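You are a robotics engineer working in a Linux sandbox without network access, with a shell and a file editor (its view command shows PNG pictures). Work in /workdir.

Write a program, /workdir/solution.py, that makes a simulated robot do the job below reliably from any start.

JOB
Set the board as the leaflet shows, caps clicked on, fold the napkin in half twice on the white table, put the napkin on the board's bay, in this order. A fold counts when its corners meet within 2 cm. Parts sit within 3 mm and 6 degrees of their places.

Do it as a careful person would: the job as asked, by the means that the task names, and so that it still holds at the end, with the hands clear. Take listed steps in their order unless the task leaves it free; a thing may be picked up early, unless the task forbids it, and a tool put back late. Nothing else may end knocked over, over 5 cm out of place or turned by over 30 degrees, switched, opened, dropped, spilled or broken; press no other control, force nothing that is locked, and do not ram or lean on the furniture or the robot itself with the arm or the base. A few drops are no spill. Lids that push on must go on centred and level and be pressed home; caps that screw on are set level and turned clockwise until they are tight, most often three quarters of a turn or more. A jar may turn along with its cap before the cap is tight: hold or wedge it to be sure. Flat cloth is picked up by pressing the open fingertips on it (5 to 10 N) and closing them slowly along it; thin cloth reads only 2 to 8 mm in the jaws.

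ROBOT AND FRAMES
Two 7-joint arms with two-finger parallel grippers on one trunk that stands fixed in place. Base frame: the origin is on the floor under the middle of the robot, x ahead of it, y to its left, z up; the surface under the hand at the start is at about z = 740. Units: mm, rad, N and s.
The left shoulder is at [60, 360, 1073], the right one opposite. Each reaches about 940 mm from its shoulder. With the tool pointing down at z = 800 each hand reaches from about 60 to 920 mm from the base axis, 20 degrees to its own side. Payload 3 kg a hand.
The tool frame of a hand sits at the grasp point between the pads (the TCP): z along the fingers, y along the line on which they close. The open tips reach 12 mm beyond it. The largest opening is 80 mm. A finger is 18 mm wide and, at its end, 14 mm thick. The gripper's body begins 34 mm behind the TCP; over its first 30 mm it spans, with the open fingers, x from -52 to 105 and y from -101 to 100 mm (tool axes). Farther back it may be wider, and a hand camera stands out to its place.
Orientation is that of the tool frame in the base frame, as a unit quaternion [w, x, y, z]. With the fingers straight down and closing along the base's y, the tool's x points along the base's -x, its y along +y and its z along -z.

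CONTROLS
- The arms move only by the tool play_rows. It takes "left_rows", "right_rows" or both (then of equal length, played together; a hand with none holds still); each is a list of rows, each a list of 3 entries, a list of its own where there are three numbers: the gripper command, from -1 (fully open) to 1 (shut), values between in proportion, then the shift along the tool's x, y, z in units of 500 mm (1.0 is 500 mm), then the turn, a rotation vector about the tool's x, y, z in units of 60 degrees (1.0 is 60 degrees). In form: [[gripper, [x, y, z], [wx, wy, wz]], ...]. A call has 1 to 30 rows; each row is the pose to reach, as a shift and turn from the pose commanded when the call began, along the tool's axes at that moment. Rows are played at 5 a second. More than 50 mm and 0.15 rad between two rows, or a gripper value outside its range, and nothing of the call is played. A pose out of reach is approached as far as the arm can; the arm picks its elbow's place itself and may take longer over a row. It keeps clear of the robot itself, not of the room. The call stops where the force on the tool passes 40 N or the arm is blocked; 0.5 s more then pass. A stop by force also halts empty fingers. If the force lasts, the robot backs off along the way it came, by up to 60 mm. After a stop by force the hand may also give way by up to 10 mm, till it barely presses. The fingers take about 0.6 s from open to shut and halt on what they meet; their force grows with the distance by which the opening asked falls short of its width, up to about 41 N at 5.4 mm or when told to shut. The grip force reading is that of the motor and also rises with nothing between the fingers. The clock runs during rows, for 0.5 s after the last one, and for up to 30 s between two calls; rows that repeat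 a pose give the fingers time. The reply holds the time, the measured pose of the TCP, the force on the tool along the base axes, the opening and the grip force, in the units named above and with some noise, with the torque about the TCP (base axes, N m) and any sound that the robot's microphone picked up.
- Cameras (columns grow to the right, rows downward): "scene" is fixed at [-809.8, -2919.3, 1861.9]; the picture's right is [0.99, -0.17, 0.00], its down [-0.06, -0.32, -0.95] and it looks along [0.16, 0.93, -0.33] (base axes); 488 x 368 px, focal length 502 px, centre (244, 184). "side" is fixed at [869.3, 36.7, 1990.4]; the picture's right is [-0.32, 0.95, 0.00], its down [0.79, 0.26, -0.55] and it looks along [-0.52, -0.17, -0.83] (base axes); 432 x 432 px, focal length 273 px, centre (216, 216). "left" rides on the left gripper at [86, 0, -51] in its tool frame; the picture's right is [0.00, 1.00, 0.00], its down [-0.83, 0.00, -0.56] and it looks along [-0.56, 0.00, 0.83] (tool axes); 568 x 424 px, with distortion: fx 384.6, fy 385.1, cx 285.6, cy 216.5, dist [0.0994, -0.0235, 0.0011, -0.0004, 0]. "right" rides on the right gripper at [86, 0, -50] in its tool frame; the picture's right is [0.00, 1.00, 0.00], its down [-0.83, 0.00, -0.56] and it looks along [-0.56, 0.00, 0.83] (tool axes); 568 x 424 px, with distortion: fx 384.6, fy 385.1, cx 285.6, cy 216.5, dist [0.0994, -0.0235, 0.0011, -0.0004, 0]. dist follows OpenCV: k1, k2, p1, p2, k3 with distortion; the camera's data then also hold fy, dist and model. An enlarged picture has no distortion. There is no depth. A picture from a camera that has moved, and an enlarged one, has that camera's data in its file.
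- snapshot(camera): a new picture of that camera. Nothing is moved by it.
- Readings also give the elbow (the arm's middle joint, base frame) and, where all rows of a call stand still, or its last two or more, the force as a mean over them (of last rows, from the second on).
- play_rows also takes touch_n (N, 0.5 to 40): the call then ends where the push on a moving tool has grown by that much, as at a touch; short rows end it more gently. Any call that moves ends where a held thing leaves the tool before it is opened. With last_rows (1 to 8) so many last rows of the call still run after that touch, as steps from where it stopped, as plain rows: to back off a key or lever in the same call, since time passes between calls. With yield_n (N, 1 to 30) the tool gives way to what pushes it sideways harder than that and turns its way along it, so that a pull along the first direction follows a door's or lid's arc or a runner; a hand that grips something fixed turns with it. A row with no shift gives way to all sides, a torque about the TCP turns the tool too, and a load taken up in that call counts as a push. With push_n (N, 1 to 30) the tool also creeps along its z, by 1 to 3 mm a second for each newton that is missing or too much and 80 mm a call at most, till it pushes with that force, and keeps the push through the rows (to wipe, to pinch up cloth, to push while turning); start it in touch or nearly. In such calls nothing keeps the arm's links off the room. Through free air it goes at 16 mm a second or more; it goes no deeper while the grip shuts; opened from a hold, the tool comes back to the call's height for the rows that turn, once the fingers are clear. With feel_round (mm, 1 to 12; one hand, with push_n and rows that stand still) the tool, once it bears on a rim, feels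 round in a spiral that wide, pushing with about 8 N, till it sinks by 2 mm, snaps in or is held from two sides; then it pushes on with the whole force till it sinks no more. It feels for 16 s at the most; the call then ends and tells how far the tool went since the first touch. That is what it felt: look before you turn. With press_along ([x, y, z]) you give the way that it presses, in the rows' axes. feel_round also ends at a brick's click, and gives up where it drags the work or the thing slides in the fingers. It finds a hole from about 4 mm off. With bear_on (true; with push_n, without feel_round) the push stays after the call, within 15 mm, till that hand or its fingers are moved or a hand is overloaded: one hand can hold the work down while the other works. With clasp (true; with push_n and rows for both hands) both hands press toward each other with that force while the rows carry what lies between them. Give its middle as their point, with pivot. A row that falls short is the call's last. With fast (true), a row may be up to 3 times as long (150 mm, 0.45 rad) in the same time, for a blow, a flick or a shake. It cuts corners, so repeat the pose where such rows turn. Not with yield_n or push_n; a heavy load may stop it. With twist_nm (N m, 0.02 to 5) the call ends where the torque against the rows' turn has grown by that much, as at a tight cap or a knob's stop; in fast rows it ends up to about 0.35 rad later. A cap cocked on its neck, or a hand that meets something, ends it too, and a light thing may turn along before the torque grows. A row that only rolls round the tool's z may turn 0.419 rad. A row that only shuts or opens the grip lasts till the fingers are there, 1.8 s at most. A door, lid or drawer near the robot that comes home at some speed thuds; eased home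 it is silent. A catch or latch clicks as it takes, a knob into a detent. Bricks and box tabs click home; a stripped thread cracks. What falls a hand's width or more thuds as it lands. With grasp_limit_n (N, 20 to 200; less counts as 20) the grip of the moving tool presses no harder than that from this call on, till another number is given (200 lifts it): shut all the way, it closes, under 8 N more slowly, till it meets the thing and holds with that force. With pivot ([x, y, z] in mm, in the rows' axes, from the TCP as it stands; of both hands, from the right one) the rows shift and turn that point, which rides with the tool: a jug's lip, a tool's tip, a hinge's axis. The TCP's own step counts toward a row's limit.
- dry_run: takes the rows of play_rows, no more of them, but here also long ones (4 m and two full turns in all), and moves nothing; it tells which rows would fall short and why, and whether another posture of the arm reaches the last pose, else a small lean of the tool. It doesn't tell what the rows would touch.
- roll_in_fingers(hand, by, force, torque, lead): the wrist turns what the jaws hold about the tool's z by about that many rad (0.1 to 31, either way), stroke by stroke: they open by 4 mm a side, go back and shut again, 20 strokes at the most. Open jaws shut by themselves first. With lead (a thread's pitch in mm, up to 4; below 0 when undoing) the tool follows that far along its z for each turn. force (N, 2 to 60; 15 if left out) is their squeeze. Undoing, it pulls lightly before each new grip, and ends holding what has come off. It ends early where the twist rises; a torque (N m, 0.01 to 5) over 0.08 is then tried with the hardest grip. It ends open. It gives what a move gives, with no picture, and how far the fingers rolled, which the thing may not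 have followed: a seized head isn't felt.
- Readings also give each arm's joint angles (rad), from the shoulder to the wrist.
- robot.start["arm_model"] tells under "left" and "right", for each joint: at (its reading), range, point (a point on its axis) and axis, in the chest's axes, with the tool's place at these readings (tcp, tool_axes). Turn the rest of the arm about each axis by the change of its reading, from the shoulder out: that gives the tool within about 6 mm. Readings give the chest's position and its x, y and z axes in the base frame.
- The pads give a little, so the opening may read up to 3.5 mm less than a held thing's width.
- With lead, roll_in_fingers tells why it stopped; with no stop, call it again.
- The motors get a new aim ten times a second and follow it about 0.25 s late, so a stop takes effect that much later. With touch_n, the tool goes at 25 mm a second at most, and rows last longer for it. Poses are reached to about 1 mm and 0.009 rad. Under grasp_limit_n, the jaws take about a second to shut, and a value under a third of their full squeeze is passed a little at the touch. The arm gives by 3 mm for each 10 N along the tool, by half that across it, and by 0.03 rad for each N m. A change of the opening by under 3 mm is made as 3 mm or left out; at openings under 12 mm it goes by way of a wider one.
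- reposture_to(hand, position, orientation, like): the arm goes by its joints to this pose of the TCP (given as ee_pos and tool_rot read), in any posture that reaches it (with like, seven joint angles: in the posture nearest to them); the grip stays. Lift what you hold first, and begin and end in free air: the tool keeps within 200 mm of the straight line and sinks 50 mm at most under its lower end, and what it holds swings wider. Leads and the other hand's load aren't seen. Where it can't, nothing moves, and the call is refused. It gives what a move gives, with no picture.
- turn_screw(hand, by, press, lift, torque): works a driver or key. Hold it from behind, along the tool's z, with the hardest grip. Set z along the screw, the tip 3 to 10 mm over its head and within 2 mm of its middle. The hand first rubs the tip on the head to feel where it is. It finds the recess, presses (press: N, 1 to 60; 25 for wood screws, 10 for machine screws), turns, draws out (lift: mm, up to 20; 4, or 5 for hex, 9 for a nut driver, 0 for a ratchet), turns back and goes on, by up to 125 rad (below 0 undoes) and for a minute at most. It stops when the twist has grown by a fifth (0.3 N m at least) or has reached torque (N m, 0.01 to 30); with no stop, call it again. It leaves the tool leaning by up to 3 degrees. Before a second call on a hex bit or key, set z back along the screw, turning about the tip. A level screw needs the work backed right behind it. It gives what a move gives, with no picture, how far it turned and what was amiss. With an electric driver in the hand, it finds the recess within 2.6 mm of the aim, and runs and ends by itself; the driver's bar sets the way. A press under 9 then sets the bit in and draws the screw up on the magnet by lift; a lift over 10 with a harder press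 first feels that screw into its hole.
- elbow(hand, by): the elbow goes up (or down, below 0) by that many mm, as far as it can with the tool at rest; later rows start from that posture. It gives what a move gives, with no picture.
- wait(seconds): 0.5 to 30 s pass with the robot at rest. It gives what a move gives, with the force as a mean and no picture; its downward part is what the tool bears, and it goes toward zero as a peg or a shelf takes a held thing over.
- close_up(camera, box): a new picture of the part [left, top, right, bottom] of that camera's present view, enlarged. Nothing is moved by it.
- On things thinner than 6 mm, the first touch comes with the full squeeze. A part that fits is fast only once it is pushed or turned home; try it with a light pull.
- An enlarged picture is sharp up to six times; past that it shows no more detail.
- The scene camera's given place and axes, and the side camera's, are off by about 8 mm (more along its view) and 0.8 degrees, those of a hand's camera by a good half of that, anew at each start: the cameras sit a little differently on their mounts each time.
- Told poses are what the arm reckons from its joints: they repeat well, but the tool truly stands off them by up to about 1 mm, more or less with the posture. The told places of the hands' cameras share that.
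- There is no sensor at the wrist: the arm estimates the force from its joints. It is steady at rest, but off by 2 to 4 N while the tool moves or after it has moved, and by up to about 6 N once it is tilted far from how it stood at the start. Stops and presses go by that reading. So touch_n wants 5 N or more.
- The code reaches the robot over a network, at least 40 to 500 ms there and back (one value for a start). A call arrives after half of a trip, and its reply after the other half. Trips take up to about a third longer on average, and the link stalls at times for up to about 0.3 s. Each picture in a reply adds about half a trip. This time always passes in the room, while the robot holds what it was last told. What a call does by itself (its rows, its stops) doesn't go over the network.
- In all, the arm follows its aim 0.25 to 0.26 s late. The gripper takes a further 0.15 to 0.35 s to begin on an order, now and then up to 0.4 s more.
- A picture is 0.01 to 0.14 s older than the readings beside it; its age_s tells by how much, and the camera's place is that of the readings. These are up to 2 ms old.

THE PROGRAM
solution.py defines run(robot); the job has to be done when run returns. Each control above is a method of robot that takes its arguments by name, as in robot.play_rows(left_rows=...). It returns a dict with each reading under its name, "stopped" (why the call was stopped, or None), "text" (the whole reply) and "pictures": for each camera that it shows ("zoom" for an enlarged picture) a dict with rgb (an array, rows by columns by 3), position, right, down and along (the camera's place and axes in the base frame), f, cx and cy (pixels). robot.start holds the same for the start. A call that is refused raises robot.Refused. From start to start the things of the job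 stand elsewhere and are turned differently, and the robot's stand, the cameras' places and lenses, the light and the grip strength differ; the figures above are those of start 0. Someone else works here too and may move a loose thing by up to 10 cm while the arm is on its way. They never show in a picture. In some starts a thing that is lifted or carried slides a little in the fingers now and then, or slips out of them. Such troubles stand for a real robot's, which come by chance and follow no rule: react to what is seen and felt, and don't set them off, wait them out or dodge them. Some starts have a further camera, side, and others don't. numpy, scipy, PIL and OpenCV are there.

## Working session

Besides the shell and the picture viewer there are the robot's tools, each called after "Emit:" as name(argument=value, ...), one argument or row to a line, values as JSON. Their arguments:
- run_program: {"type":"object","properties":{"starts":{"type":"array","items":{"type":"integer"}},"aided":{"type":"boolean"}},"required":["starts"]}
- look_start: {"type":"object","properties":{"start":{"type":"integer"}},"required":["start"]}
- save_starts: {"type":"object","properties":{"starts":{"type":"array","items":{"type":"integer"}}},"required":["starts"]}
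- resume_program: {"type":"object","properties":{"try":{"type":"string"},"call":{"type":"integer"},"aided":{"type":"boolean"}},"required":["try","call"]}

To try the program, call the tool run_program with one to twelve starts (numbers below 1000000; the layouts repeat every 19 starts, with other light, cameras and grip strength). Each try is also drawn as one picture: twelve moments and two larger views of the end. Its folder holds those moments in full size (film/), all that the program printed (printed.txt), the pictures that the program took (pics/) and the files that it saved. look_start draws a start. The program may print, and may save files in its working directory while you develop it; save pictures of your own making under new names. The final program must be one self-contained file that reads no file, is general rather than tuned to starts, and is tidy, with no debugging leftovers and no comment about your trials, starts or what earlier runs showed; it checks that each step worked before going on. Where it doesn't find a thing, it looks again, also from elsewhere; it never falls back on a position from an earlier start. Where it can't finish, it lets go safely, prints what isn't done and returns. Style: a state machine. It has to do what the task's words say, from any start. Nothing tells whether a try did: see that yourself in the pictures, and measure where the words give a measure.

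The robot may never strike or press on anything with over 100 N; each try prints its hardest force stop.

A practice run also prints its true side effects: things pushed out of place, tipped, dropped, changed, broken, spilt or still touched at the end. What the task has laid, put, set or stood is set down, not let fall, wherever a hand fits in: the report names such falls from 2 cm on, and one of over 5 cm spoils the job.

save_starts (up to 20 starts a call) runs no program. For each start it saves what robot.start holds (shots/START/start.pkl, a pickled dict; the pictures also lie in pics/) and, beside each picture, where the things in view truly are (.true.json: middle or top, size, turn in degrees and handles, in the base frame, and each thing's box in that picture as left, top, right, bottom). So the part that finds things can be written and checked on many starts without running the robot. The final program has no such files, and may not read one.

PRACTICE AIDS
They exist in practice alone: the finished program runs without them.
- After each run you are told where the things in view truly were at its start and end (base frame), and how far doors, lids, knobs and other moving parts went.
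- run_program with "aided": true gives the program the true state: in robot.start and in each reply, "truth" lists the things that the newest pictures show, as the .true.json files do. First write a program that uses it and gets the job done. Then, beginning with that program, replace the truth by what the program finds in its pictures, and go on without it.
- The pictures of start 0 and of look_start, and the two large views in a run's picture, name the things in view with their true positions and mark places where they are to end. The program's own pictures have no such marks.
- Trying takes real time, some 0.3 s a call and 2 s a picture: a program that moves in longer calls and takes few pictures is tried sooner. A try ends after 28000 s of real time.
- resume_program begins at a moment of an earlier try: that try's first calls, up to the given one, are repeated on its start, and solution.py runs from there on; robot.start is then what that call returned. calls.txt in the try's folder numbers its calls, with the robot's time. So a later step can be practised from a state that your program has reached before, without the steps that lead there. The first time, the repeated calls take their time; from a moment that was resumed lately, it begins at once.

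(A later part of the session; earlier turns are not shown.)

Emit:
run_program(
  starts=[583,586,587,577,590,591],
  aided=true,
)

```text
start 583: the program ran to its end; ended at 421 s after 273 calls; force stops 0; side effects: none; picture: runs/035_start583/film.png
truly, at the start (base frame, mm): small martini glass middle [751.0, 230.0, 796.0], turned 16.0 degrees; copper cup middle [781.0, -97.0, 761.0], turned -85.0 degrees; olive dish middle [721.0, -369.0, 753.0], turned -98.0 degrees; vermouth atomiser middle [473.0, -394.0, 778.0], turned 84.0 degrees; small carafe middle [647.0, -380.0, 784.0], turned 137.0 degrees; carafe stopper middle [798.0, 10.0, 752.0], turned -53.0 degrees; atomiser cap middle [597.0, 19.0, 753.0], turned 128.0 degrees; napkin middle [528.0, 55.0, 740.0], its own corners [[395.0, 191.0, 741.0], [391.0, -69.0, 742.0], [654.0, -76.0, 741.0], [658.0, 184.0, 741.0]], 100% lying open; white table top [725.0, 360.0, 740.0], turned 90.0 degrees; board's bay top [500.0, -210.0, 753.0], turned -90.0 degrees; martini board middle [565.0, -210.0, 751.0], turned -90.0 degrees; lemon bitters bottle middle [575.0, -545.0, 792.0], turned 12.0 degrees; small holder middle [710.0, 54.0, 746.0], turned -90.0 degrees; plum bitters bottle middle [657.0, -545.0, 792.0], turned 12.0 degrees; orange bitters bottle middle [740.0, -545.0, 792.0], turned 0.0 degrees; leaflet middle [933.0, -162.0, 873.0], turned -88.0 degrees
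truly, at the end (base frame, mm): small martini glass middle [690.0, -145.0, 809.0], turned -12.0 degrees; copper cup middle [690.0, -272.0, 774.0], turned -92.0 degrees; olive dish middle [632.0, -204.0, 766.0], turned -72.0 degrees; vermouth atomiser middle [623.0, -283.0, 791.0], turned 61.0 degrees; small carafe middle [689.0, -271.0, 801.0], turned 150.0 degrees; carafe stopper middle [689.0, -271.0, 846.0], turned -80.0 degrees; atomiser cap middle [623.0, -283.0, 823.0], turned 101.0 degrees; napkin middle [528.0, 55.0, 740.0], its own corners [[395.0, 191.0, 741.0], [391.0, -69.0, 742.0], [654.0, -76.0, 741.0], [658.0, 184.0, 741.0]], 100% lying open; white table top [725.0, 360.0, 740.0], turned 90.0 degrees; board's bay top [500.0, -210.0, 753.0], turned -90.0 degrees; martini board middle [565.0, -210.0, 751.0], turned -90.0 degrees; leaflet middle [933.0, -162.0, 873.0], turned -88.0 degrees; green t-shirt middle [554.0, 551.0, 753.0], its own corners (two of the hem, then the upper outer ends) [[748.0, 326.0, 742.0], [749.0, 747.0, 741.0], [429.0, 805.0, 752.0], [444.0, 318.0, 776.0]], the middle of its top edge [417.0, 562.0, 743.0], 45% lying open; small holder middle [710.0, 54.0, 746.0], turned -90.0 degrees; plum bitters bottle middle [657.0, -545.0, 792.0], turned 12.0 degrees; orange bitters bottle middle [740.0, -545.0, 792.0], turned 0.0 degrees

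start 586: the program ran to its end; ended at 437 s after 271 calls; force stops 0; side effects: none; picture: runs/035_start586/film.png
truly, at the start (base frame, mm): small martini glass middle [696.0, 199.0, 796.0], turned 175.0 degrees; copper cup middle [587.0, -7.0, 761.0], turned 92.0 degrees; olive dish middle [484.0, -321.0, 753.0], turned -49.0 degrees; vermouth atomiser middle [308.0, -356.0, 778.0], turned -62.0 degrees; small carafe middle [618.0, -333.0, 784.0], turned -51.0 degrees; napkin middle [428.0, 105.0, 740.0], its own corners [[295.0, 241.0, 741.0], [291.0, -19.0, 742.0], [554.0, -26.0, 741.0], [558.0, 234.0, 741.0]], 100% lying open; white table top [625.0, 410.0, 740.0], turned 90.0 degrees; board's bay top [400.0, -160.0, 753.0], turned -90.0 degrees; martini board middle [465.0, -160.0, 751.0], turned -90.0 degrees; small holder middle [610.0, 104.0, 746.0], turned -90.0 degrees; plum bitters bottle middle [557.0, -495.0, 792.0], turned 12.0 degrees; leaflet middle [768.0, -132.0, 873.0], turned -92.0 degrees; orange bitters bottle middle [640.0, -495.0, 792.0], turned 0.0 degrees; lemon bitters bottle middle [475.0, -495.0, 792.0], turned 12.0 degrees
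truly, at the end (base frame, mm): small martini glass middle [591.0, -96.0, 809.0], turned 148.0 degrees; copper cup middle [590.0, -221.0, 774.0], turned 28.0 degrees; olive dish middle [530.0, -155.0, 766.0], turned -57.0 degrees; vermouth atomiser middle [524.0, -234.0, 791.0], turned -17.0 degrees; small carafe middle [590.0, -221.0, 801.0], turned -41.0 degrees; carafe stopper middle [590.0, -221.0, 846.0], turned 166.0 degrees; atomiser cap middle [524.0, -234.0, 823.0], turned -156.0 degrees; napkin middle [428.0, 105.0, 740.0], its own corners [[295.0, 241.0, 741.0], [291.0, -19.0, 742.0], [554.0, -26.0, 741.0], [557.0, 234.0, 741.0]], 100% lying open; white table top [625.0, 410.0, 740.0], turned 90.0 degrees; board's bay top [400.0, -160.0, 753.0], turned -90.0 degrees; leaflet middle [768.0, -132.0, 873.0], turned -92.0 degrees; martini board middle [465.0, -160.0, 751.0], turned -90.0 degrees; green t-shirt middle [454.0, 601.0, 753.0], its own corners (two of the hem, then the upper outer ends) [[648.0, 376.0, 742.0], [649.0, 796.0, 741.0], [329.0, 855.0, 752.0], [344.0, 368.0, 776.0]], the middle of its top edge [317.0, 612.0, 743.0], 45% lying open; small holder middle [603.0, 103.0, 746.0], turned -98.0 degrees; plum bitters bottle middle [557.0, -495.0, 792.0], turned 12.0 degrees; orange bitters bottle middle [640.0, -495.0, 792.0], turned 0.0 degrees

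start 587: the program ran to its end; ended at 499 s after 307 calls; force stops 0; side effects: none; picture: runs/035_start587/film.png
truly, at the start (base frame, mm): small martini glass middle [758.0, 90.0, 796.0], turned 47.0 degrees; copper cup middle [646.0, 294.0, 761.0], turned 114.0 degrees; olive dish middle [359.0, -368.0, 753.0], turned 112.0 degrees; vermouth atomiser middle [708.0, -418.0, 778.0], turned 26.0 degrees; small carafe middle [433.0, -362.0, 784.0], turned 0.0 degrees; carafe stopper middle [641.0, 171.0, 752.0], turned 93.0 degrees; atomiser cap middle [642.0, 218.0, 752.0], turned 118.0 degrees; napkin middle [461.0, 66.0, 740.0], its own corners [[313.0, 186.0, 741.0], [340.0, -73.0, 742.0], [601.0, -49.0, 741.0], [575.0, 209.0, 741.0]], 100% lying open; white table top [675.0, 360.0, 740.0], turned 90.0 degrees; board's bay top [450.0, -210.0, 753.0], turned -90.0 degrees; martini board middle [515.0, -210.0, 751.0], turned -90.0 degrees; lemon bitters bottle middle [525.0, -545.0, 792.0], turned 12.0 degrees; plum bitters bottle middle [607.0, -545.0, 792.0], turned 12.0 degrees; orange bitters bottle middle [690.0, -545.0, 792.0], turned 0.0 degrees; small holder middle [660.0, 54.0, 746.0], turned -90.0 degrees; leaflet middle [904.0, -194.0, 873.0], turned -91.0 degrees
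truly, at the end (base frame, mm): small martini glass middle [640.0, -145.0, 809.0], turned 28.0 degrees; copper cup middle [640.0, -272.0, 774.0], turned 127.0 degrees; olive dish middle [581.0, -206.0, 766.0], turned 177.0 degrees; vermouth atomiser middle [574.0, -284.0, 791.0], turned 74.0 degrees; small carafe middle [639.0, -271.0, 801.0], turned 9.0 degrees; carafe stopper middle [639.0, -271.0, 846.0], turned 48.0 degrees; atomiser cap middle [574.0, -284.0, 824.0], turned 66.0 degrees; napkin middle [461.0, 66.0, 740.0], its own corners [[313.0, 186.0, 741.0], [340.0, -73.0, 742.0], [601.0, -49.0, 741.0], [575.0, 209.0, 741.0]], 100% lying open; white table top [675.0, 360.0, 740.0], turned 90.0 degrees; board's bay top [450.0, -210.0, 753.0], turned -90.0 degrees; martini board middle [515.0, -210.0, 751.0], turned -90.0 degrees; green t-shirt middle [504.0, 551.0, 753.0], its own corners (two of the hem, then the upper outer ends) [[698.0, 326.0, 742.0], [699.0, 746.0, 741.0], [379.0, 805.0, 752.0], [394.0, 318.0, 776.0]], the middle of its top edge [367.0, 562.0, 743.0], 45% lying open; leaflet middle [904.0, -194.0, 873.0], turned -91.0 degrees; small holder middle [660.0, 54.0, 746.0], turned -90.0 degrees; plum bitters bottle middle [607.0, -545.0, 792.0], turned 12.0 degrees; orange bitters bottle middle [690.0, -545.0, 792.0], turned 0.0 degrees

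start 577: the program ran to its end; ended at 386 s after 261 calls; force stops 0; side effects: none; picture: runs/035_start577/film.png
truly, at the start (base frame, mm): small martini glass middle [716.0, 170.0, 796.0], turned 74.0 degrees; copper cup middle [680.0, 8.0, 761.0], turned 87.0 degrees; olive dish middle [425.0, -388.0, 753.0], turned -1.0 degrees; vermouth atomiser middle [556.0, -375.0, 778.0], turned 139.0 degrees; small carafe middle [633.0, -383.0, 784.0], turned -142.0 degrees; carafe stopper middle [531.0, 210.0, 752.0], turned 172.0 degrees; atomiser cap middle [588.0, 165.0, 750.0], turned -163.0 degrees; napkin middle [406.0, 65.0, 740.0], its own corners [[285.0, 212.0, 741.0], [259.0, -47.0, 742.0], [520.0, -76.0, 741.0], [546.0, 182.0, 741.0]], 100% lying open; white table top [625.0, 360.0, 740.0], turned 90.0 degrees; board's bay top [400.0, -210.0, 753.0], turned -90.0 degrees; plum bitters bottle middle [557.0, -545.0, 792.0], turned 12.0 degrees; lemon bitters bottle middle [475.0, -545.0, 792.0], turned 12.0 degrees; martini board middle [465.0, -210.0, 751.0], turned -90.0 degrees; small holder middle [603.0, 88.0, 746.0], turned -77.0 degrees; orange bitters bottle middle [640.0, -545.0, 792.0], turned 0.0 degrees; leaflet middle [841.0, -189.0, 873.0], turned -93.0 degrees
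truly, at the end (base frame, mm): small martini glass middle [590.0, -145.0, 809.0], turned 46.0 degrees; copper cup middle [590.0, -272.0, 774.0], turned 111.0 degrees; olive dish middle [531.0, -205.0, 766.0], turned 12.0 degrees; vermouth atomiser middle [524.0, -284.0, 791.0], turned 140.0 degrees; small carafe middle [589.0, -273.0, 801.0], turned -133.0 degrees; carafe stopper middle [589.0, -273.0, 846.0], turned 133.0 degrees; atomiser cap middle [543.0, -269.0, 774.0], turned 13.0 degrees; napkin middle [406.0, 65.0, 740.0], its own corners [[285.0, 212.0, 741.0], [259.0, -47.0, 742.0], [520.0, -76.0, 741.0], [546.0, 182.0, 741.0]], 100% lying open; white table top [625.0, 360.0, 740.0], turned 90.0 degrees; board's bay top [400.0, -210.0, 753.0], turned -90.0 degrees; martini board middle [465.0, -210.0, 751.0], turned -90.0 degrees; green t-shirt middle [454.0, 551.0, 753.0], its own corners (two of the hem, then the upper outer ends) [[648.0, 326.0, 742.0], [649.0, 746.0, 741.0], [329.0, 805.0, 752.0], [344.0, 318.0, 776.0]], the middle of its top edge [317.0, 562.0, 743.0], 45% lying open; leaflet middle [841.0, -189.0, 873.0], turned -93.0 degrees; plum bitters bottle middle [557.0, -545.0, 792.0], turned 12.0 degrees; lemon bitters bottle middle [475.0, -545.0, 792.0], turned 12.0 degrees; orange bitters bottle middle [640.0, -545.0, 792.0], turned 0.0 degrees
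inspect: the cap did not stay where it was put
choose: no hand gets at the cap
choose: no hand gets at the cap
choose: no hand gets at the cap
choose: no hand gets at the cap
choose: no hand gets at the cap
choose: no hand gets at the cap

start 590: the program ran to its end; ended at 480 s after 284 calls; force stops 0; side effects: none; picture: runs/035_start590/film.png
truly, at the start (base frame, mm): small martini glass middle [709.0, 279.0, 796.0], turned 79.0 degrees; copper cup middle [762.0, 52.0, 761.0], turned 104.0 degrees; olive dish middle [568.0, -259.0, 753.0], turned -177.0 degrees; vermouth atomiser middle [781.0, -254.0, 778.0], turned -109.0 degrees; small carafe middle [774.0, -190.0, 784.0], turned -75.0 degrees; carafe stopper middle [772.0, 239.0, 752.0], turned 61.0 degrees; atomiser cap middle [604.0, 44.0, 753.0], turned -51.0 degrees; napkin middle [528.0, 155.0, 740.0], its own corners [[395.0, 291.0, 741.0], [391.0, 31.0, 742.0], [654.0, 24.0, 741.0], [658.0, 284.0, 741.0]], 100% lying open; white table top [725.0, 460.0, 740.0], turned 90.0 degrees; board's bay top [500.0, -110.0, 753.0], turned -90.0 degrees; martini board middle [565.0, -110.0, 751.0], turned -90.0 degrees; lemon bitters bottle middle [575.0, -445.0, 792.0], turned 12.0 degrees; orange dasher middle [514.0, -470.0, 772.0], turned 90.0 degrees; plum bitters bottle middle [657.0, -445.0, 792.0], turned 12.0 degrees; small holder middle [710.0, 154.0, 746.0], turned -90.0 degrees; orange bitters bottle middle [740.0, -445.0, 792.0], turned 0.0 degrees
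truly, at the end (base frame, mm): small martini glass middle [690.0, -45.0, 809.0], turned 54.0 degrees; copper cup middle [691.0, -171.0, 774.0], turned 88.0 degrees; olive dish middle [631.0, -105.0, 766.0], turned 136.0 degrees; vermouth atomiser middle [623.0, -184.0, 791.0], turned -85.0 degrees; small carafe middle [690.0, -170.0, 801.0], turned -65.0 degrees; carafe stopper middle [690.0, -170.0, 846.0], turned -175.0 degrees; atomiser cap middle [623.0, -184.0, 823.0], turned -40.0 degrees; napkin middle [528.0, 155.0, 740.0], its own corners [[395.0, 291.0, 741.0], [391.0, 31.0, 742.0], [654.0, 24.0, 741.0], [658.0, 284.0, 741.0]], 100% lying open; white table top [725.0, 460.0, 740.0], turned 90.0 degrees; board's bay top [500.0, -110.0, 753.0], turned -90.0 degrees; martini board middle [565.0, -110.0, 751.0], turned -90.0 degrees; green t-shirt middle [554.0, 651.0, 753.0], its own corners (two of the hem, then the upper outer ends) [[748.0, 426.0, 742.0], [749.0, 847.0, 741.0], [429.0, 905.0, 752.0], [444.0, 418.0, 776.0]], the middle of its top edge [417.0, 662.0, 743.0], 45% lying open; leaflet middle [941.0, -18.0, 873.0], turned -97.0 degrees; small holder middle [710.0, 154.0, 746.0], turned -90.0 degrees; plum bitters bottle middle [657.0, -445.0, 792.0], turned 12.0 degrees; orange bitters bottle middle [740.0, -445.0, 792.0], turned 0.0 degrees
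press: the left hand cannot press the stopper

start 591: the program ran to its end; ended at 193 s after 121 calls; force stops 0; side effects: none; picture: runs/035_start591/film.png
truly, at the start (base frame, mm): small martini glass middle [785.0, 134.0, 796.0], turned -175.0 degrees; copper cup middle [778.0, -26.0, 761.0], turned 86.0 degrees; olive dish middle [707.0, -414.0, 753.0], turned -30.0 degrees; vermouth atomiser middle [626.0, -387.0, 778.0], turned -37.0 degrees; small carafe middle [775.0, -312.0, 784.0], turned -162.0 degrees; carafe stopper middle [762.0, -199.0, 752.0], turned -86.0 degrees; atomiser cap middle [632.0, -71.0, 752.0], turned -122.0 degrees; napkin middle [508.0, 109.0, 740.0], its own corners [[383.0, 253.0, 741.0], [364.0, -6.0, 742.0], [626.0, -30.0, 741.0], [645.0, 230.0, 741.0]], 100% lying open; white table top [725.0, 360.0, 740.0], turned 90.0 degrees; board's bay top [500.0, -210.0, 753.0], turned -90.0 degrees; martini board middle [565.0, -210.0, 751.0], turned -90.0 degrees; lemon bitters bottle middle [575.0, -545.0, 792.0], turned 12.0 degrees; plum bitters bottle middle [657.0, -545.0, 792.0], turned 12.0 degrees; small holder middle [710.0, 54.0, 746.0], turned -90.0 degrees; orange bitters bottle middle [740.0, -545.0, 792.0], turned 0.0 degrees
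truly, at the end (base frame, mm): small martini glass middle [785.0, 134.0, 796.0], turned -175.0 degrees; copper cup middle [689.0, -272.0, 774.0], turned 74.0 degrees; olive dish middle [707.0, -414.0, 753.0], turned -30.0 degrees; vermouth atomiser middle [626.0, -387.0, 778.0], turned -37.0 degrees; small carafe middle [690.0, -271.0, 801.0], turned -158.0 degrees; carafe stopper middle [791.0, -144.0, 750.0], turned -67.0 degrees; atomiser cap middle [632.0, -71.0, 752.0], turned -122.0 degrees; napkin middle [508.0, 109.0, 740.0], its own corners [[383.0, 253.0, 741.0], [364.0, -6.0, 742.0], [626.0, -30.0, 741.0], [645.0, 230.0, 741.0]], 100% lying open; white table top [725.0, 360.0, 740.0], turned 90.0 degrees; board's bay top [500.0, -210.0, 753.0], turned -90.0 degrees; leaflet middle [926.0, -186.0, 873.0], turned -89.0 degrees; martini board middle [565.0, -210.0, 751.0], turned -90.0 degrees; green t-shirt middle [554.0, 551.0, 753.0], its own corners (two of the hem, then the upper outer ends) [[748.0, 326.0, 742.0], [749.0, 747.0, 741.0], [429.0, 805.0, 752.0], [444.0, 318.0, 776.0]], the middle of its top edge [417.0, 562.0, 743.0], 45% lying open; small holder middle [710.0, 54.0, 746.0], turned -90.0 degrees; orange bitters bottle middle [740.0, -545.0, 792.0], turned 0.0 degrees; plum bitters bottle middle [657.0, -545.0, 792.0], turned 12.0 degrees
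grasp: the stopper is not under the fingers
choose: no hand gets at the stopper
choose: no hand gets at the stopper
choose: no hand gets at the stopper
choose: no hand gets at the stopper
choose: no hand gets at the stopper
choose: no hand gets at the stopper
```

```bash
cd /workdir && ls && wc -l src/*.py && cat build.sh st.sh && ls runs | tail -10
```

```text
all_truth.txt
base0.py
base1.py
build.sh
cal0.py
cl.py
core.py
debug.py
dev.py
ds.py
ed.py
exp.py
exp2.py
exp3.py
exp4.py
exp5.py
exp6.py
exp7.py
exp8.py
exp9.py
exp_cloth.py
h_track.py
lay.py
lg.sh
mont.py
mounts.pkl
par.py
pics
runs
shots
sn.py
solution.py
src
st.sh
start0
t1.py
t2.py
t3.py
t4.py
t_cal.py
t_col.py
t_det.py
t_fit.py
t_ring.py
v
vl.py
zm.py
   53 src/00_head.py
  167 src/10_arms.py
   91 src/20_view.py
  149 src/30_board.py
  266 src/40_parts.py
  129 src/50_room.py
  502 src/70_job.py
 1357 total
#!/bin/bash
# build.sh final | build.sh [hook files]
cd /workdir; cat src/*.py > core.py
if [ "$1" = final ]; then cp core.py solution.py; else
python - "$@" <<'P'
import sys,re
s=open('core.py').read(); names=''.join('return self.%s\n'%n for n in set(re.findall(r'return self\.(\w+)\n',s)))
open('solution.py','w').write(s+'\nSOURCE = %r\n'%names+open('debug.py').read()+''.join(open(f).read() for f in sys.argv[1:]))
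P
fi; python -c "import solution"
#!/bin/bash
# st.sh RUNPREFIX [regex]
for d in runs/$1*; do echo "== $d"; grep -E "${2:-NOTE|FAIL|>}" $d/log.txt | cut -c1-${3:-200}; done
033_start587
033_start588
034_start589
035_start577
035_start583
035_start586
035_start587
035_start590
035_start591
x022_start253
```

```bash
cd /workdir && cat src/00_head.py src/10_arms.py src/20_view.py src/30_board.py
```

```text
"""Set a martini board as its leaflet shows, fold a napkin twice and lay it in the board's bay.

Lengths are in mm and angles in degrees, in the robot's base frame unless said otherwise.
"""
from collections import Counter
from dataclasses import dataclass

import cv2
import numpy as np
from scipy.optimize import least_squares
from scipy.spatial.transform import Rotation

TABLE = 740.0
UP = np.array([0.0, 0.0, 1.0])


def vec(*values):
    return np.array(values, float)


def norm(v):
    return np.linalg.norm(v, axis=-1)


def unit(v):
    return v / np.maximum(norm(v), 1e-9)[..., None]


def turn(axis, degrees):
    return Rotation.from_euler(axis, degrees, degrees=True).as_matrix()


def heading(v):
    return float(np.degrees(np.arctan2(v[1], v[0])))


def level(degrees):
    """The level unit vector with that heading."""
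    return turn("z", degrees)[:, 0]


def grid(*axes):
    return np.stack(np.meshgrid(*axes, indexing="ij"), -1).reshape(-1, len(axes))


def span(reach, step):
    return np.arange(-reach, reach + step / 2, step)


class Failed(Exception):
    """A step did not work."""


# ---------------------------------------------------------------- the arms
#
# A pose is (x, y, z, yaw, tilt, roll) of the grasp point. With all angles zero the fingers point
# down and close along y, the camera towards the robot; a positive tilt lowers the camera.

HANDS = ("right", "left")
SHOULDERS = {"right": vec(60, -360, 1073), "left": vec(60, 360, 1073)}
YAW_RANGE = {"right": (-105, 190), "left": (-190, 105)}     # from the arm's own heading
PARKED = {"right": vec(420, -580, 1040, 0, 0, 0), "left": vec(420, 580, 1040, 0, 0, 0)}
DOWN = np.diag([-1.0, 1.0, -1.0])
CAMERA = vec(86, 0, -50)
CAMERA_SLANT = 34.0
OPEN = 80.0
STRETCH = (215.0, 712.0)


class Dropped(Failed):
    """What the hand held has left it."""


def pose_of(point, yaw=0.0, tilt=0.0, roll=0.0):
    return vec(*point, yaw, tilt, roll)


def axes_of(pose):
    return Rotation.from_euler("ZYX", [pose[3], -pose[4], pose[5]], degrees=True).as_matrix() @ DOWN


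def shifted(pose, shift):
    return pose + vec(*shift, 0, 0, 0)


def at_height(pose, z):
    return vec(*pose[:2], z, *pose[3:])


def other(hand):
    return HANDS[1 - HANDS.index(hand)]


def arm_heading(hand, point):
    return heading(point[:2] - SHOULDERS[hand][:2])


def stretch(hand, pose):
    """The distance from the shoulder to the wrist."""
    fingers = axes_of(pose)[:, 2]
    flange = pose[:3] - 207 * fingers - SHOULDERS[hand]
    along = flange @ fingers
    return float(np.hypot(along, norm(flange - along * fingers) - 88))


def strain(hand, pose, margin):
    """By how much the arm is stretched or folded too far, with a margin."""
    length = stretch(hand, pose)
    return max(0.0, length + margin - STRETCH[1], STRETCH[0] + margin - length)


def nearer_hand(point):
    return "left" if point[1] > 0 else "right"


def free_yaws(hand, point):
    return arm_heading(hand, point) + np.arange(*YAW_RANGE[hand], 5)


def in_steps(starts, paths, step, swing=7.5):
    """Cut paths of equally many poses into equally many rows; also tells each row's goal."""
    fine, goals, last = {hand: [] for hand in paths}, [], dict(starts)
    for i in range(len(next(iter(paths.values())))):
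        changes = {hand: path[i] - last[hand] for hand, path in paths.items()}
        count = int(np.ceil(max(max(norm(c[:3]) / step, norm(c[3:]) / swing, 0.1) for c in changes.values())))
        for hand, change in changes.items():
            fine[hand] += [last[hand] + change * (k + 1) / count for k in range(count)]
            last[hand] = paths[hand][i]
        goals += [i] * count
    return fine, goals


class Arms:
    """The robot's controls in terms of poses."""

    def __init__(self, robot):
        self.robot = robot
        self.reading = robot.start
        self.yaws = {hand: 0.0 for hand in HANDS}
        self.openings = {hand: OPEN for hand in HANDS}
        self.clicks = 0

    def pose(self, hand):
        w, x, y, z = self.reading[f"{hand}_tool_rot"]
        axes = Rotation.from_quat([x, y, z, w]).as_matrix()
        yaw, pitch, roll = Rotation.from_matrix(axes @ DOWN).as_euler("ZYX", degrees=True)
        self.yaws[hand] += (yaw - self.yaws[hand] + 180) % 360 - 180
        return pose_of(self.reading[f"{hand}_ee_pos"], self.yaws[hand], -pitch, roll)

    def width(self, hand):
        return self.reading[f"{hand}_grip_width"]

    def rows(self, hand, poses, openings=None):
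        now = self.pose(hand)
        axes = axes_of(now)
        openings = [self.openings[hand]] * len(poses) if openings is None else openings
        return [[float(1 - 2 * opening / OPEN), (axes.T @ (pose[:3] - now[:3]) / 500).tolist(),
                 (Rotation.from_matrix(axes.T @ axes_of(pose)).as_rotvec() / np.radians(60)).tolist()]
                for pose, opening in zip(poses, openings)]

    def play(self, rows, **options):
        """Play rows for some hands; returns why they stopped, or an empty text."""
        self.reading = self.robot.play_rows(**{f"{hand}_rows": r for hand, r in rows.items()}, **options)
        self.clicks += any(sound in str(self.reading.get("heard")) for sound in ("snap", "click"))
        return self.reading["stopped"] or ""

    def follow(self, paths, step=45.0, cloth=False, **options):
        """Move the hands through their lists of poses together; returns whether a touch ended it."""
        for _ in range(40):
            fine, goals = in_steps({hand: self.pose(hand) for hand in paths}, paths, step)
            count = min(len(goals), 24)
            stop = self.play({hand: self.rows(hand, poses[:count]) for hand, poses in fine.items()}, **options)
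            if "left the tool" in stop:
                if not cloth:
                    raise Dropped("it slipped out of the fingers")
                hand = next(iter(paths))
                count = int(np.argmin(norm(np.array(fine[hand][:count])[:, :3] - self.pose(hand)[:3]))) + 1
            elif "passed its limit" in stop or "blocked" in stop:
                raise Failed(f"the arm met something ({stop})")
            elif stop:
                return True
            elif "out of reach" in self.reading["text"]:
                for hand, poses in fine.items():
                    miss = self.pose(hand) - poses[count - 1]
                    if norm(miss[:3]) > 8 or norm(miss[3:]) > 5:
                        raise Failed(f"the {hand} hand cannot reach its goal")
            if count == len(goals):
                return False
            paths = {hand: path[goals[count]:] for hand, path in paths.items()}
        raise Failed("the move does not come to its end")

    def move(self, hand, *poses, **options):
        return self.follow({hand: poses}, **options)

    def grip(self, hands, *openings, **options):
        """Open or shut the fingers through the given openings, with the hands at rest."""
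        hands = [hands] if isinstance(hands, str) else hands
        rows = [[float(1 - 2 * opening / OPEN), [0, 0, 0], [0, 0, 0]] for opening in openings]
        self.openings.update({hand: openings[-1] for hand in hands})
        return self.play({hand: rows for hand in hands}, **options)

    def settle(self, hand):
        self.grip(hand, *[self.openings[hand]] * 2)

    def shift(self, hand, shift, **options):
        return self.move(hand, shifted(self.pose(hand), shift), **options)

    def can_follow(self, hand, poses):
        coarse = in_steps({hand: self.pose(hand)}, {hand: poses}, 400, 80)[0][hand]
        try:
            return "short" not in self.robot.dry_run(**{f"{hand}_rows": self.rows(hand, coarse)})["text"]
        except self.robot.Refused:
            return False

    def picture(self, hand, box=None):
        if box is None:
            return self.robot.snapshot(camera=hand)["pictures"][hand]
        return self.robot.close_up(camera=hand, box=box)["pictures"]["zoom"]


# ---------------------------------------------------------------- pictures

class View:
    """A hand camera's picture, with the camera's mounting error taken out.

    mount: shift along the camera's axes (mm), turn about them (mrad), focal error (per mille).
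    """

    def __init__(self, picture, mount):
        self.picture = picture
        self.rgb = picture["rgb"].astype(np.float32)
        self.height, self.width = self.rgb.shape[:2]
        u, _, vt = np.linalg.svd(np.stack([picture[k] for k in ("right", "down", "along")], 1))
        self.told_axes = u @ vt
        self.remount(mount)
        self.slopes = {}

    def remount(self, mount):
        p = self.picture
        self.eye = p["position"] + self.told_axes @ mount[:3]
        self.axes = self.told_axes @ Rotation.from_rotvec(mount[3:6] / 1000).as_matrix()
        self.focal = vec(p["f"], p.get("fy", p["f"])) * (1 + mount[6] / 1000)

    def project(self, points):
        local = (points - self.eye) @ self.axes
        depth = np.maximum(local[..., 2], 1.0)
        x, y = local[..., 0] / depth, local[..., 1] / depth
        if "dist" in self.picture:
            k1, k2, p1, p2, k3 = self.picture["dist"]
            rr = np.minimum(x * x + y * y, 2.0)
            k = 1 + rr * (k1 + rr * (k2 + rr * k3))
            x, y = (x * k + 2 * p1 * x * y + p2 * (rr + 2 * x * x),
                    y * k + p1 * (rr + 2 * y * y) + 2 * p2 * x * y)
        return np.stack([x, y], -1) * self.focal + vec(self.picture["cx"], self.picture["cy"])

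    def shows(self, pixels):
        """Which pixels lie inside the picture and clear of the open fingers."""
        u, v = pixels[..., 0], pixels[..., 1]
        inside = (u > 3) & (u < self.width - 4) & (v > 3) & (v < self.height - 4)
        x = (u - self.picture["cx"]) / self.focal[0]
        y = (v - self.picture["cy"]) / self.focal[1]
        return inside & ~((y > 0.27) & (abs(x) > 0.27))

    def scale(self, point):
        """Pixels per mm at a point."""
        return self.focal[0] / max((point - self.eye) @ self.axes[:, 2], 1.0)

    def box(self, points, margin):
        """The part of the picture that holds the points, with a margin in mm."""
        pixels = self.project(points)
        pad = margin * self.scale(points.mean(0))
        low, high = pixels.min(0) - pad, pixels.max(0) + pad
        size = vec(self.width, self.height)
        half = size * np.clip(((high - low) / size).max(), 1 / 6, 1) / 2
        middle = np.clip((low + high) / 2, half, size - half)
        return [int(round(v)) for v in (*(middle - half), *(middle + half))]

    def normals(self, points, tangents):
        """Where points of a curve fall in the picture, and the curve's normals there."""
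        pixels = self.project(points)
        along = unit(self.project(points + 0.2 * tangents) - pixels)
        return pixels, np.stack([along[..., 1], -along[..., 0]], -1)

    def edge_strength(self, points, tangents, blur):
        """How clear an edge runs along each point of a curve (0 to 1), and which points are in view."""
        blur = round(1.25 ** round(np.log(max(blur, 0.8)) / np.log(1.25)), 1)
        if blur not in self.slopes:
            soft = cv2.GaussianBlur(np.log(self.rgb + 30), (0, 0), blur)
            self.slopes[blur] = [cv2.Sobel(soft, cv2.CV_32F, *d, scale=blur / 8) for d in ((1, 0), (0, 1))]
        pixels, normals = self.normals(points, tangents)
        du, dv = (sample(s, pixels) for s in self.slopes[blur])
        across = norm(du * normals[..., :1] + dv * normals[..., 1:])
        along = norm(du * normals[..., 1:] - dv * normals[..., :1])
        clear = np.maximum(across - along, 0)
        seen = self.shows(pixels)
        return seen * clear / (clear + 0.1), seen

    def flat(self, image, xs, ys, z):
        """An image of this view laid on the level plane z (rows along x), and where it is valid."""
        pixels = self.project(grid(xs, ys, [z]).reshape(len(xs), len(ys), 3))
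        return sample(image, pixels), self.shows(pixels)


def sample(image, pixels):
    """The image's values at pixels given in an array of any shape."""
    flat = pixels.reshape(-1, 2).astype(np.float32)
    rows = np.resize(flat, (-(-len(flat) // 1024), 1024, 2))
    values = cv2.remap(image, rows, None, cv2.INTER_LINEAR, borderMode=cv2.BORDER_REPLICATE)
    return values.reshape(-1, *image.shape[2:])[:len(flat)].reshape(pixels.shape[:-1] + image.shape[2:])


# ---------------------------------------------------------------- the board

BOARD_HALF = vec(167.5, 105.0)
BOARD_TOP = TABLE + 21.5
BAY = (-160.0, 30.4, 97.4)
BAY_MIDDLE = vec(-65.0, 0.0)
BAY_FLOOR = TABLE + 13
RECESS_FLOOR = TABLE + 13
RECESSES = {"cup": (125.0, -62.0, 27.0), "glass": (125.0, 65.0, 28.0),
            "dish": (66.0, 5.0, 22.6), "atomiser": (58.0, -74.0, 11.3)}


def on_board(board, x, y, z=BOARD_TOP):
    """A point given in the axes of the board, whose pose is (x, y, heading)."""
    return vec(board[0], board[1], z) + turn("z", board[2]) @ vec(x, y, 0)


def in_board_axes(board, points):
    return (points[..., :2] - board[:2]) @ turn("z", board[2])[:2, :2]


def ground(board, points):
    """The height of the table or the board under the points."""
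    x, y = np.moveaxis(in_board_axes(board, points), -1, 0)
    sunk = (x > BAY[0]) & (x < BAY[1]) & (abs(y) < BAY[2])
    on_it = (abs(x) < BOARD_HALF[0]) & (abs(y) < BOARD_HALF[1])
    return np.where(sunk, BAY_FLOOR, np.where(on_it, BOARD_TOP, TABLE))


def board_edges(board, eye):
    """Points and tangents of the board's edges in its own axes, and which are on its outline."""
    a, b = BOARD_HALF
    eye = turn("z", -board[2]) @ (eye - vec(board[0], board[1], 0))
    outer = [(a, -b), (a, b), (-a, b), (-a, -b)]
    inner = [(BAY[1], -BAY[2]), (BAY[1], BAY[2]), (BAY[0], BAY[2]), (BAY[0], -BAY[2])]
    side_shows = [eye[0] > a, eye[1] > b, eye[0] < -a, eye[1] < -b]
    points, tangents = [], []
    steps = np.linspace(0.03, 0.97, 40)[:, None]
    for corners in (outer, inner):
        for i in range(4):
            z = TABLE + 0.5 if corners is outer and side_shows[i] else BOARD_TOP
            start, end = vec(*corners[i], z), vec(*corners[(i + 1) % 4], z)
            points.append(start + steps * (end - start))
            tangents.append(np.tile(unit(end - start), (len(steps), 1)))
    angles = np.linspace(0, 2 * np.pi, 40, endpoint=False)
    outward = np.stack([np.cos(angles), np.sin(angles), 0 * angles], 1)
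    for x, y, radius in RECESSES.values():
        points.append(vec(x, y, BOARD_TOP) + radius * outward)
        tangents.append(np.cross(UP, outward))
    points = np.concatenate(points)
    return points, np.concatenate(tangents), np.arange(len(points)) < 4 * len(steps)


def to_base(board, points):
    return points @ turn("z", board[2]).T + vec(board[0], board[1], 0)


def search_board(views):
    """The rough pose of a dark oblong of the board's size on a light ground, and how well it shows."""
    step = 4.0
    xs, ys = np.arange(50, 1150, step), np.arange(-800, 800, step)
    total, count = 0.0, 0.0
    for view in views:
        red, green, blue = np.moveaxis(cv2.GaussianBlur(view.rgb, (0, 0), 1.5), -1, 0)
        cloth = (red > 1.7 * green) & (green < 1.12 * blue)
        shade = np.log(np.where(cloth, np.percentile(green, 90), green) + 10)
        shade, valid = view.flat(np.float32(shade), xs, ys, BOARD_TOP - 4)
        total, count = total + shade * valid, count + valid
    known = np.float32(count > 0)
    shade = np.float32(total / np.maximum(count, 1))
    offsets = grid(span(220, step), span(220, step))
    side = len(span(220, step))
    best = (-1.0, None)
    for angle in span(30, 3):
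        local = offsets @ turn("z", angle)[:2, :2]
        contrasts = []
        for axis, sign in ((0, 1), (0, -1), (1, 1), (1, -1)):
            out = sign * local[:, axis] - BOARD_HALF[axis]
            beside = abs(local[:, 1 - axis]) < BOARD_HALF[1 - axis]
            means = []
            for band in ((out > 3) & (out < 16), (out < -3) & (out > -16)):
                kernel = np.float32(band & beside).reshape(side, side) / (band & beside).sum()
                seen = cv2.filter2D(known, -1, kernel)
                means.append(np.where(seen > 0.4, cv2.filter2D(shade, -1, kernel) / np.maximum(seen, 0.4), np.nan))
            contrasts.append(np.tanh(np.nan_to_num(means[0] - means[1])))
        score = np.mean(contrasts, 0)
        i, j = np.unravel_index(score.argmax(), score.shape)
        if score[i, j] > best[0]:
            best = (float(score[i, j]), vec(xs[i], ys[j], angle))
    return best[1], best[0]


def rising_edges(view, points, tangents, reach):
    """For each point of the board's edges: the strongest dark-to-light step outward, within reach."""
    pixels, normals = view.normals(points, tangents)
    outward = view.project(points + 0.2 * np.cross(tangents, UP)) - pixels
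    normals = normals * np.sign((normals * outward).sum(1))[:, None]
    offsets = span(np.ceil(reach) + 1, 0.5)
    lines = pixels[:, None] + normals[:, None] * offsets[:, None]
    sideways = np.stack([-normals[:, 1], normals[:, 0]], 1)[:, None]
    grey = cv2.GaussianBlur(view.rgb.mean(2), (0, 0), 0.7)
    values = np.mean([sample(grey, lines + k * sideways) for k in span(2, 1)], 0)
    rise = values[:, 2:] - values[:, :-2]
    rows, peak = np.arange(len(rise)), rise[:, 1:-1].argmax(1) + 1
    before, top, after = (rise[rows, peak + k] for k in (-1, 0, 1))
    shift = offsets[peak + 1] + 0.25 * (before - after) / np.minimum(before - 2 * top + after, -1e-6)
    good = view.shows(pixels) & (top >= before) & (top >= after) & (top > 0.08 * values.mean(1) + 1)
    return (pixels + normals * shift[:, None])[good], normals[good], good


def fit_board(views, board, mount=None, reaches=(14, 6, 3, 1.5, 1)):
    """Fit the board's pose to its edges, and with a first guess of it the camera's mount too.

    Returns the pose, the mount and the share of the edge points in view that fit.
    """
    guess = np.r_[board, [] if mount is None else mount]
    start = guess.copy()
    slack = vec(100, 100, 30, 10, 10, 18, 25, 25, 25, 20)[:len(guess)]
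    share = 0.0
    for reach in reaches:
        matches, in_view = [], 0
        for view in views:
            points, tangents, outline = board_edges(guess, view.eye)
            if reach > 4:
                points, tangents = points[outline], tangents[outline]
            placed = to_base(guess, points)
            pixels_per_mm = view.focal[0] / (view.eye[2] - BOARD_TOP)
            found, normals, good = rising_edges(
                view, placed, tangents @ turn("z", guess[2]).T, max(2, reach * pixels_per_mm))
            matches.append((view, points[good], found, normals, pixels_per_mm))
            in_view += view.shows(view.project(placed)).sum()

        def misses(values):
            out = []
            for view, points, found, normals, pixels_per_mm in matches:
                if mount is not None:
                    view.remount(values[3:])
                out.append(((view.project(to_base(values, points)) - found) * normals).sum(1) / pixels_per_mm)
            return np.concatenate(out)

        def costs(values, scale=max(0.2, reach / 8)):
            scaled = misses(values) / scale
            return np.r_[np.sign(scaled) * np.sqrt(np.log1p(scaled ** 2)), 3 * (values - start) / slack]

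        guess = least_squares(costs, guess).x
        share = (abs(misses(guess)) < 0.7).sum() / max(in_view, 30)
    return guess[:3], guess[3:], share
```

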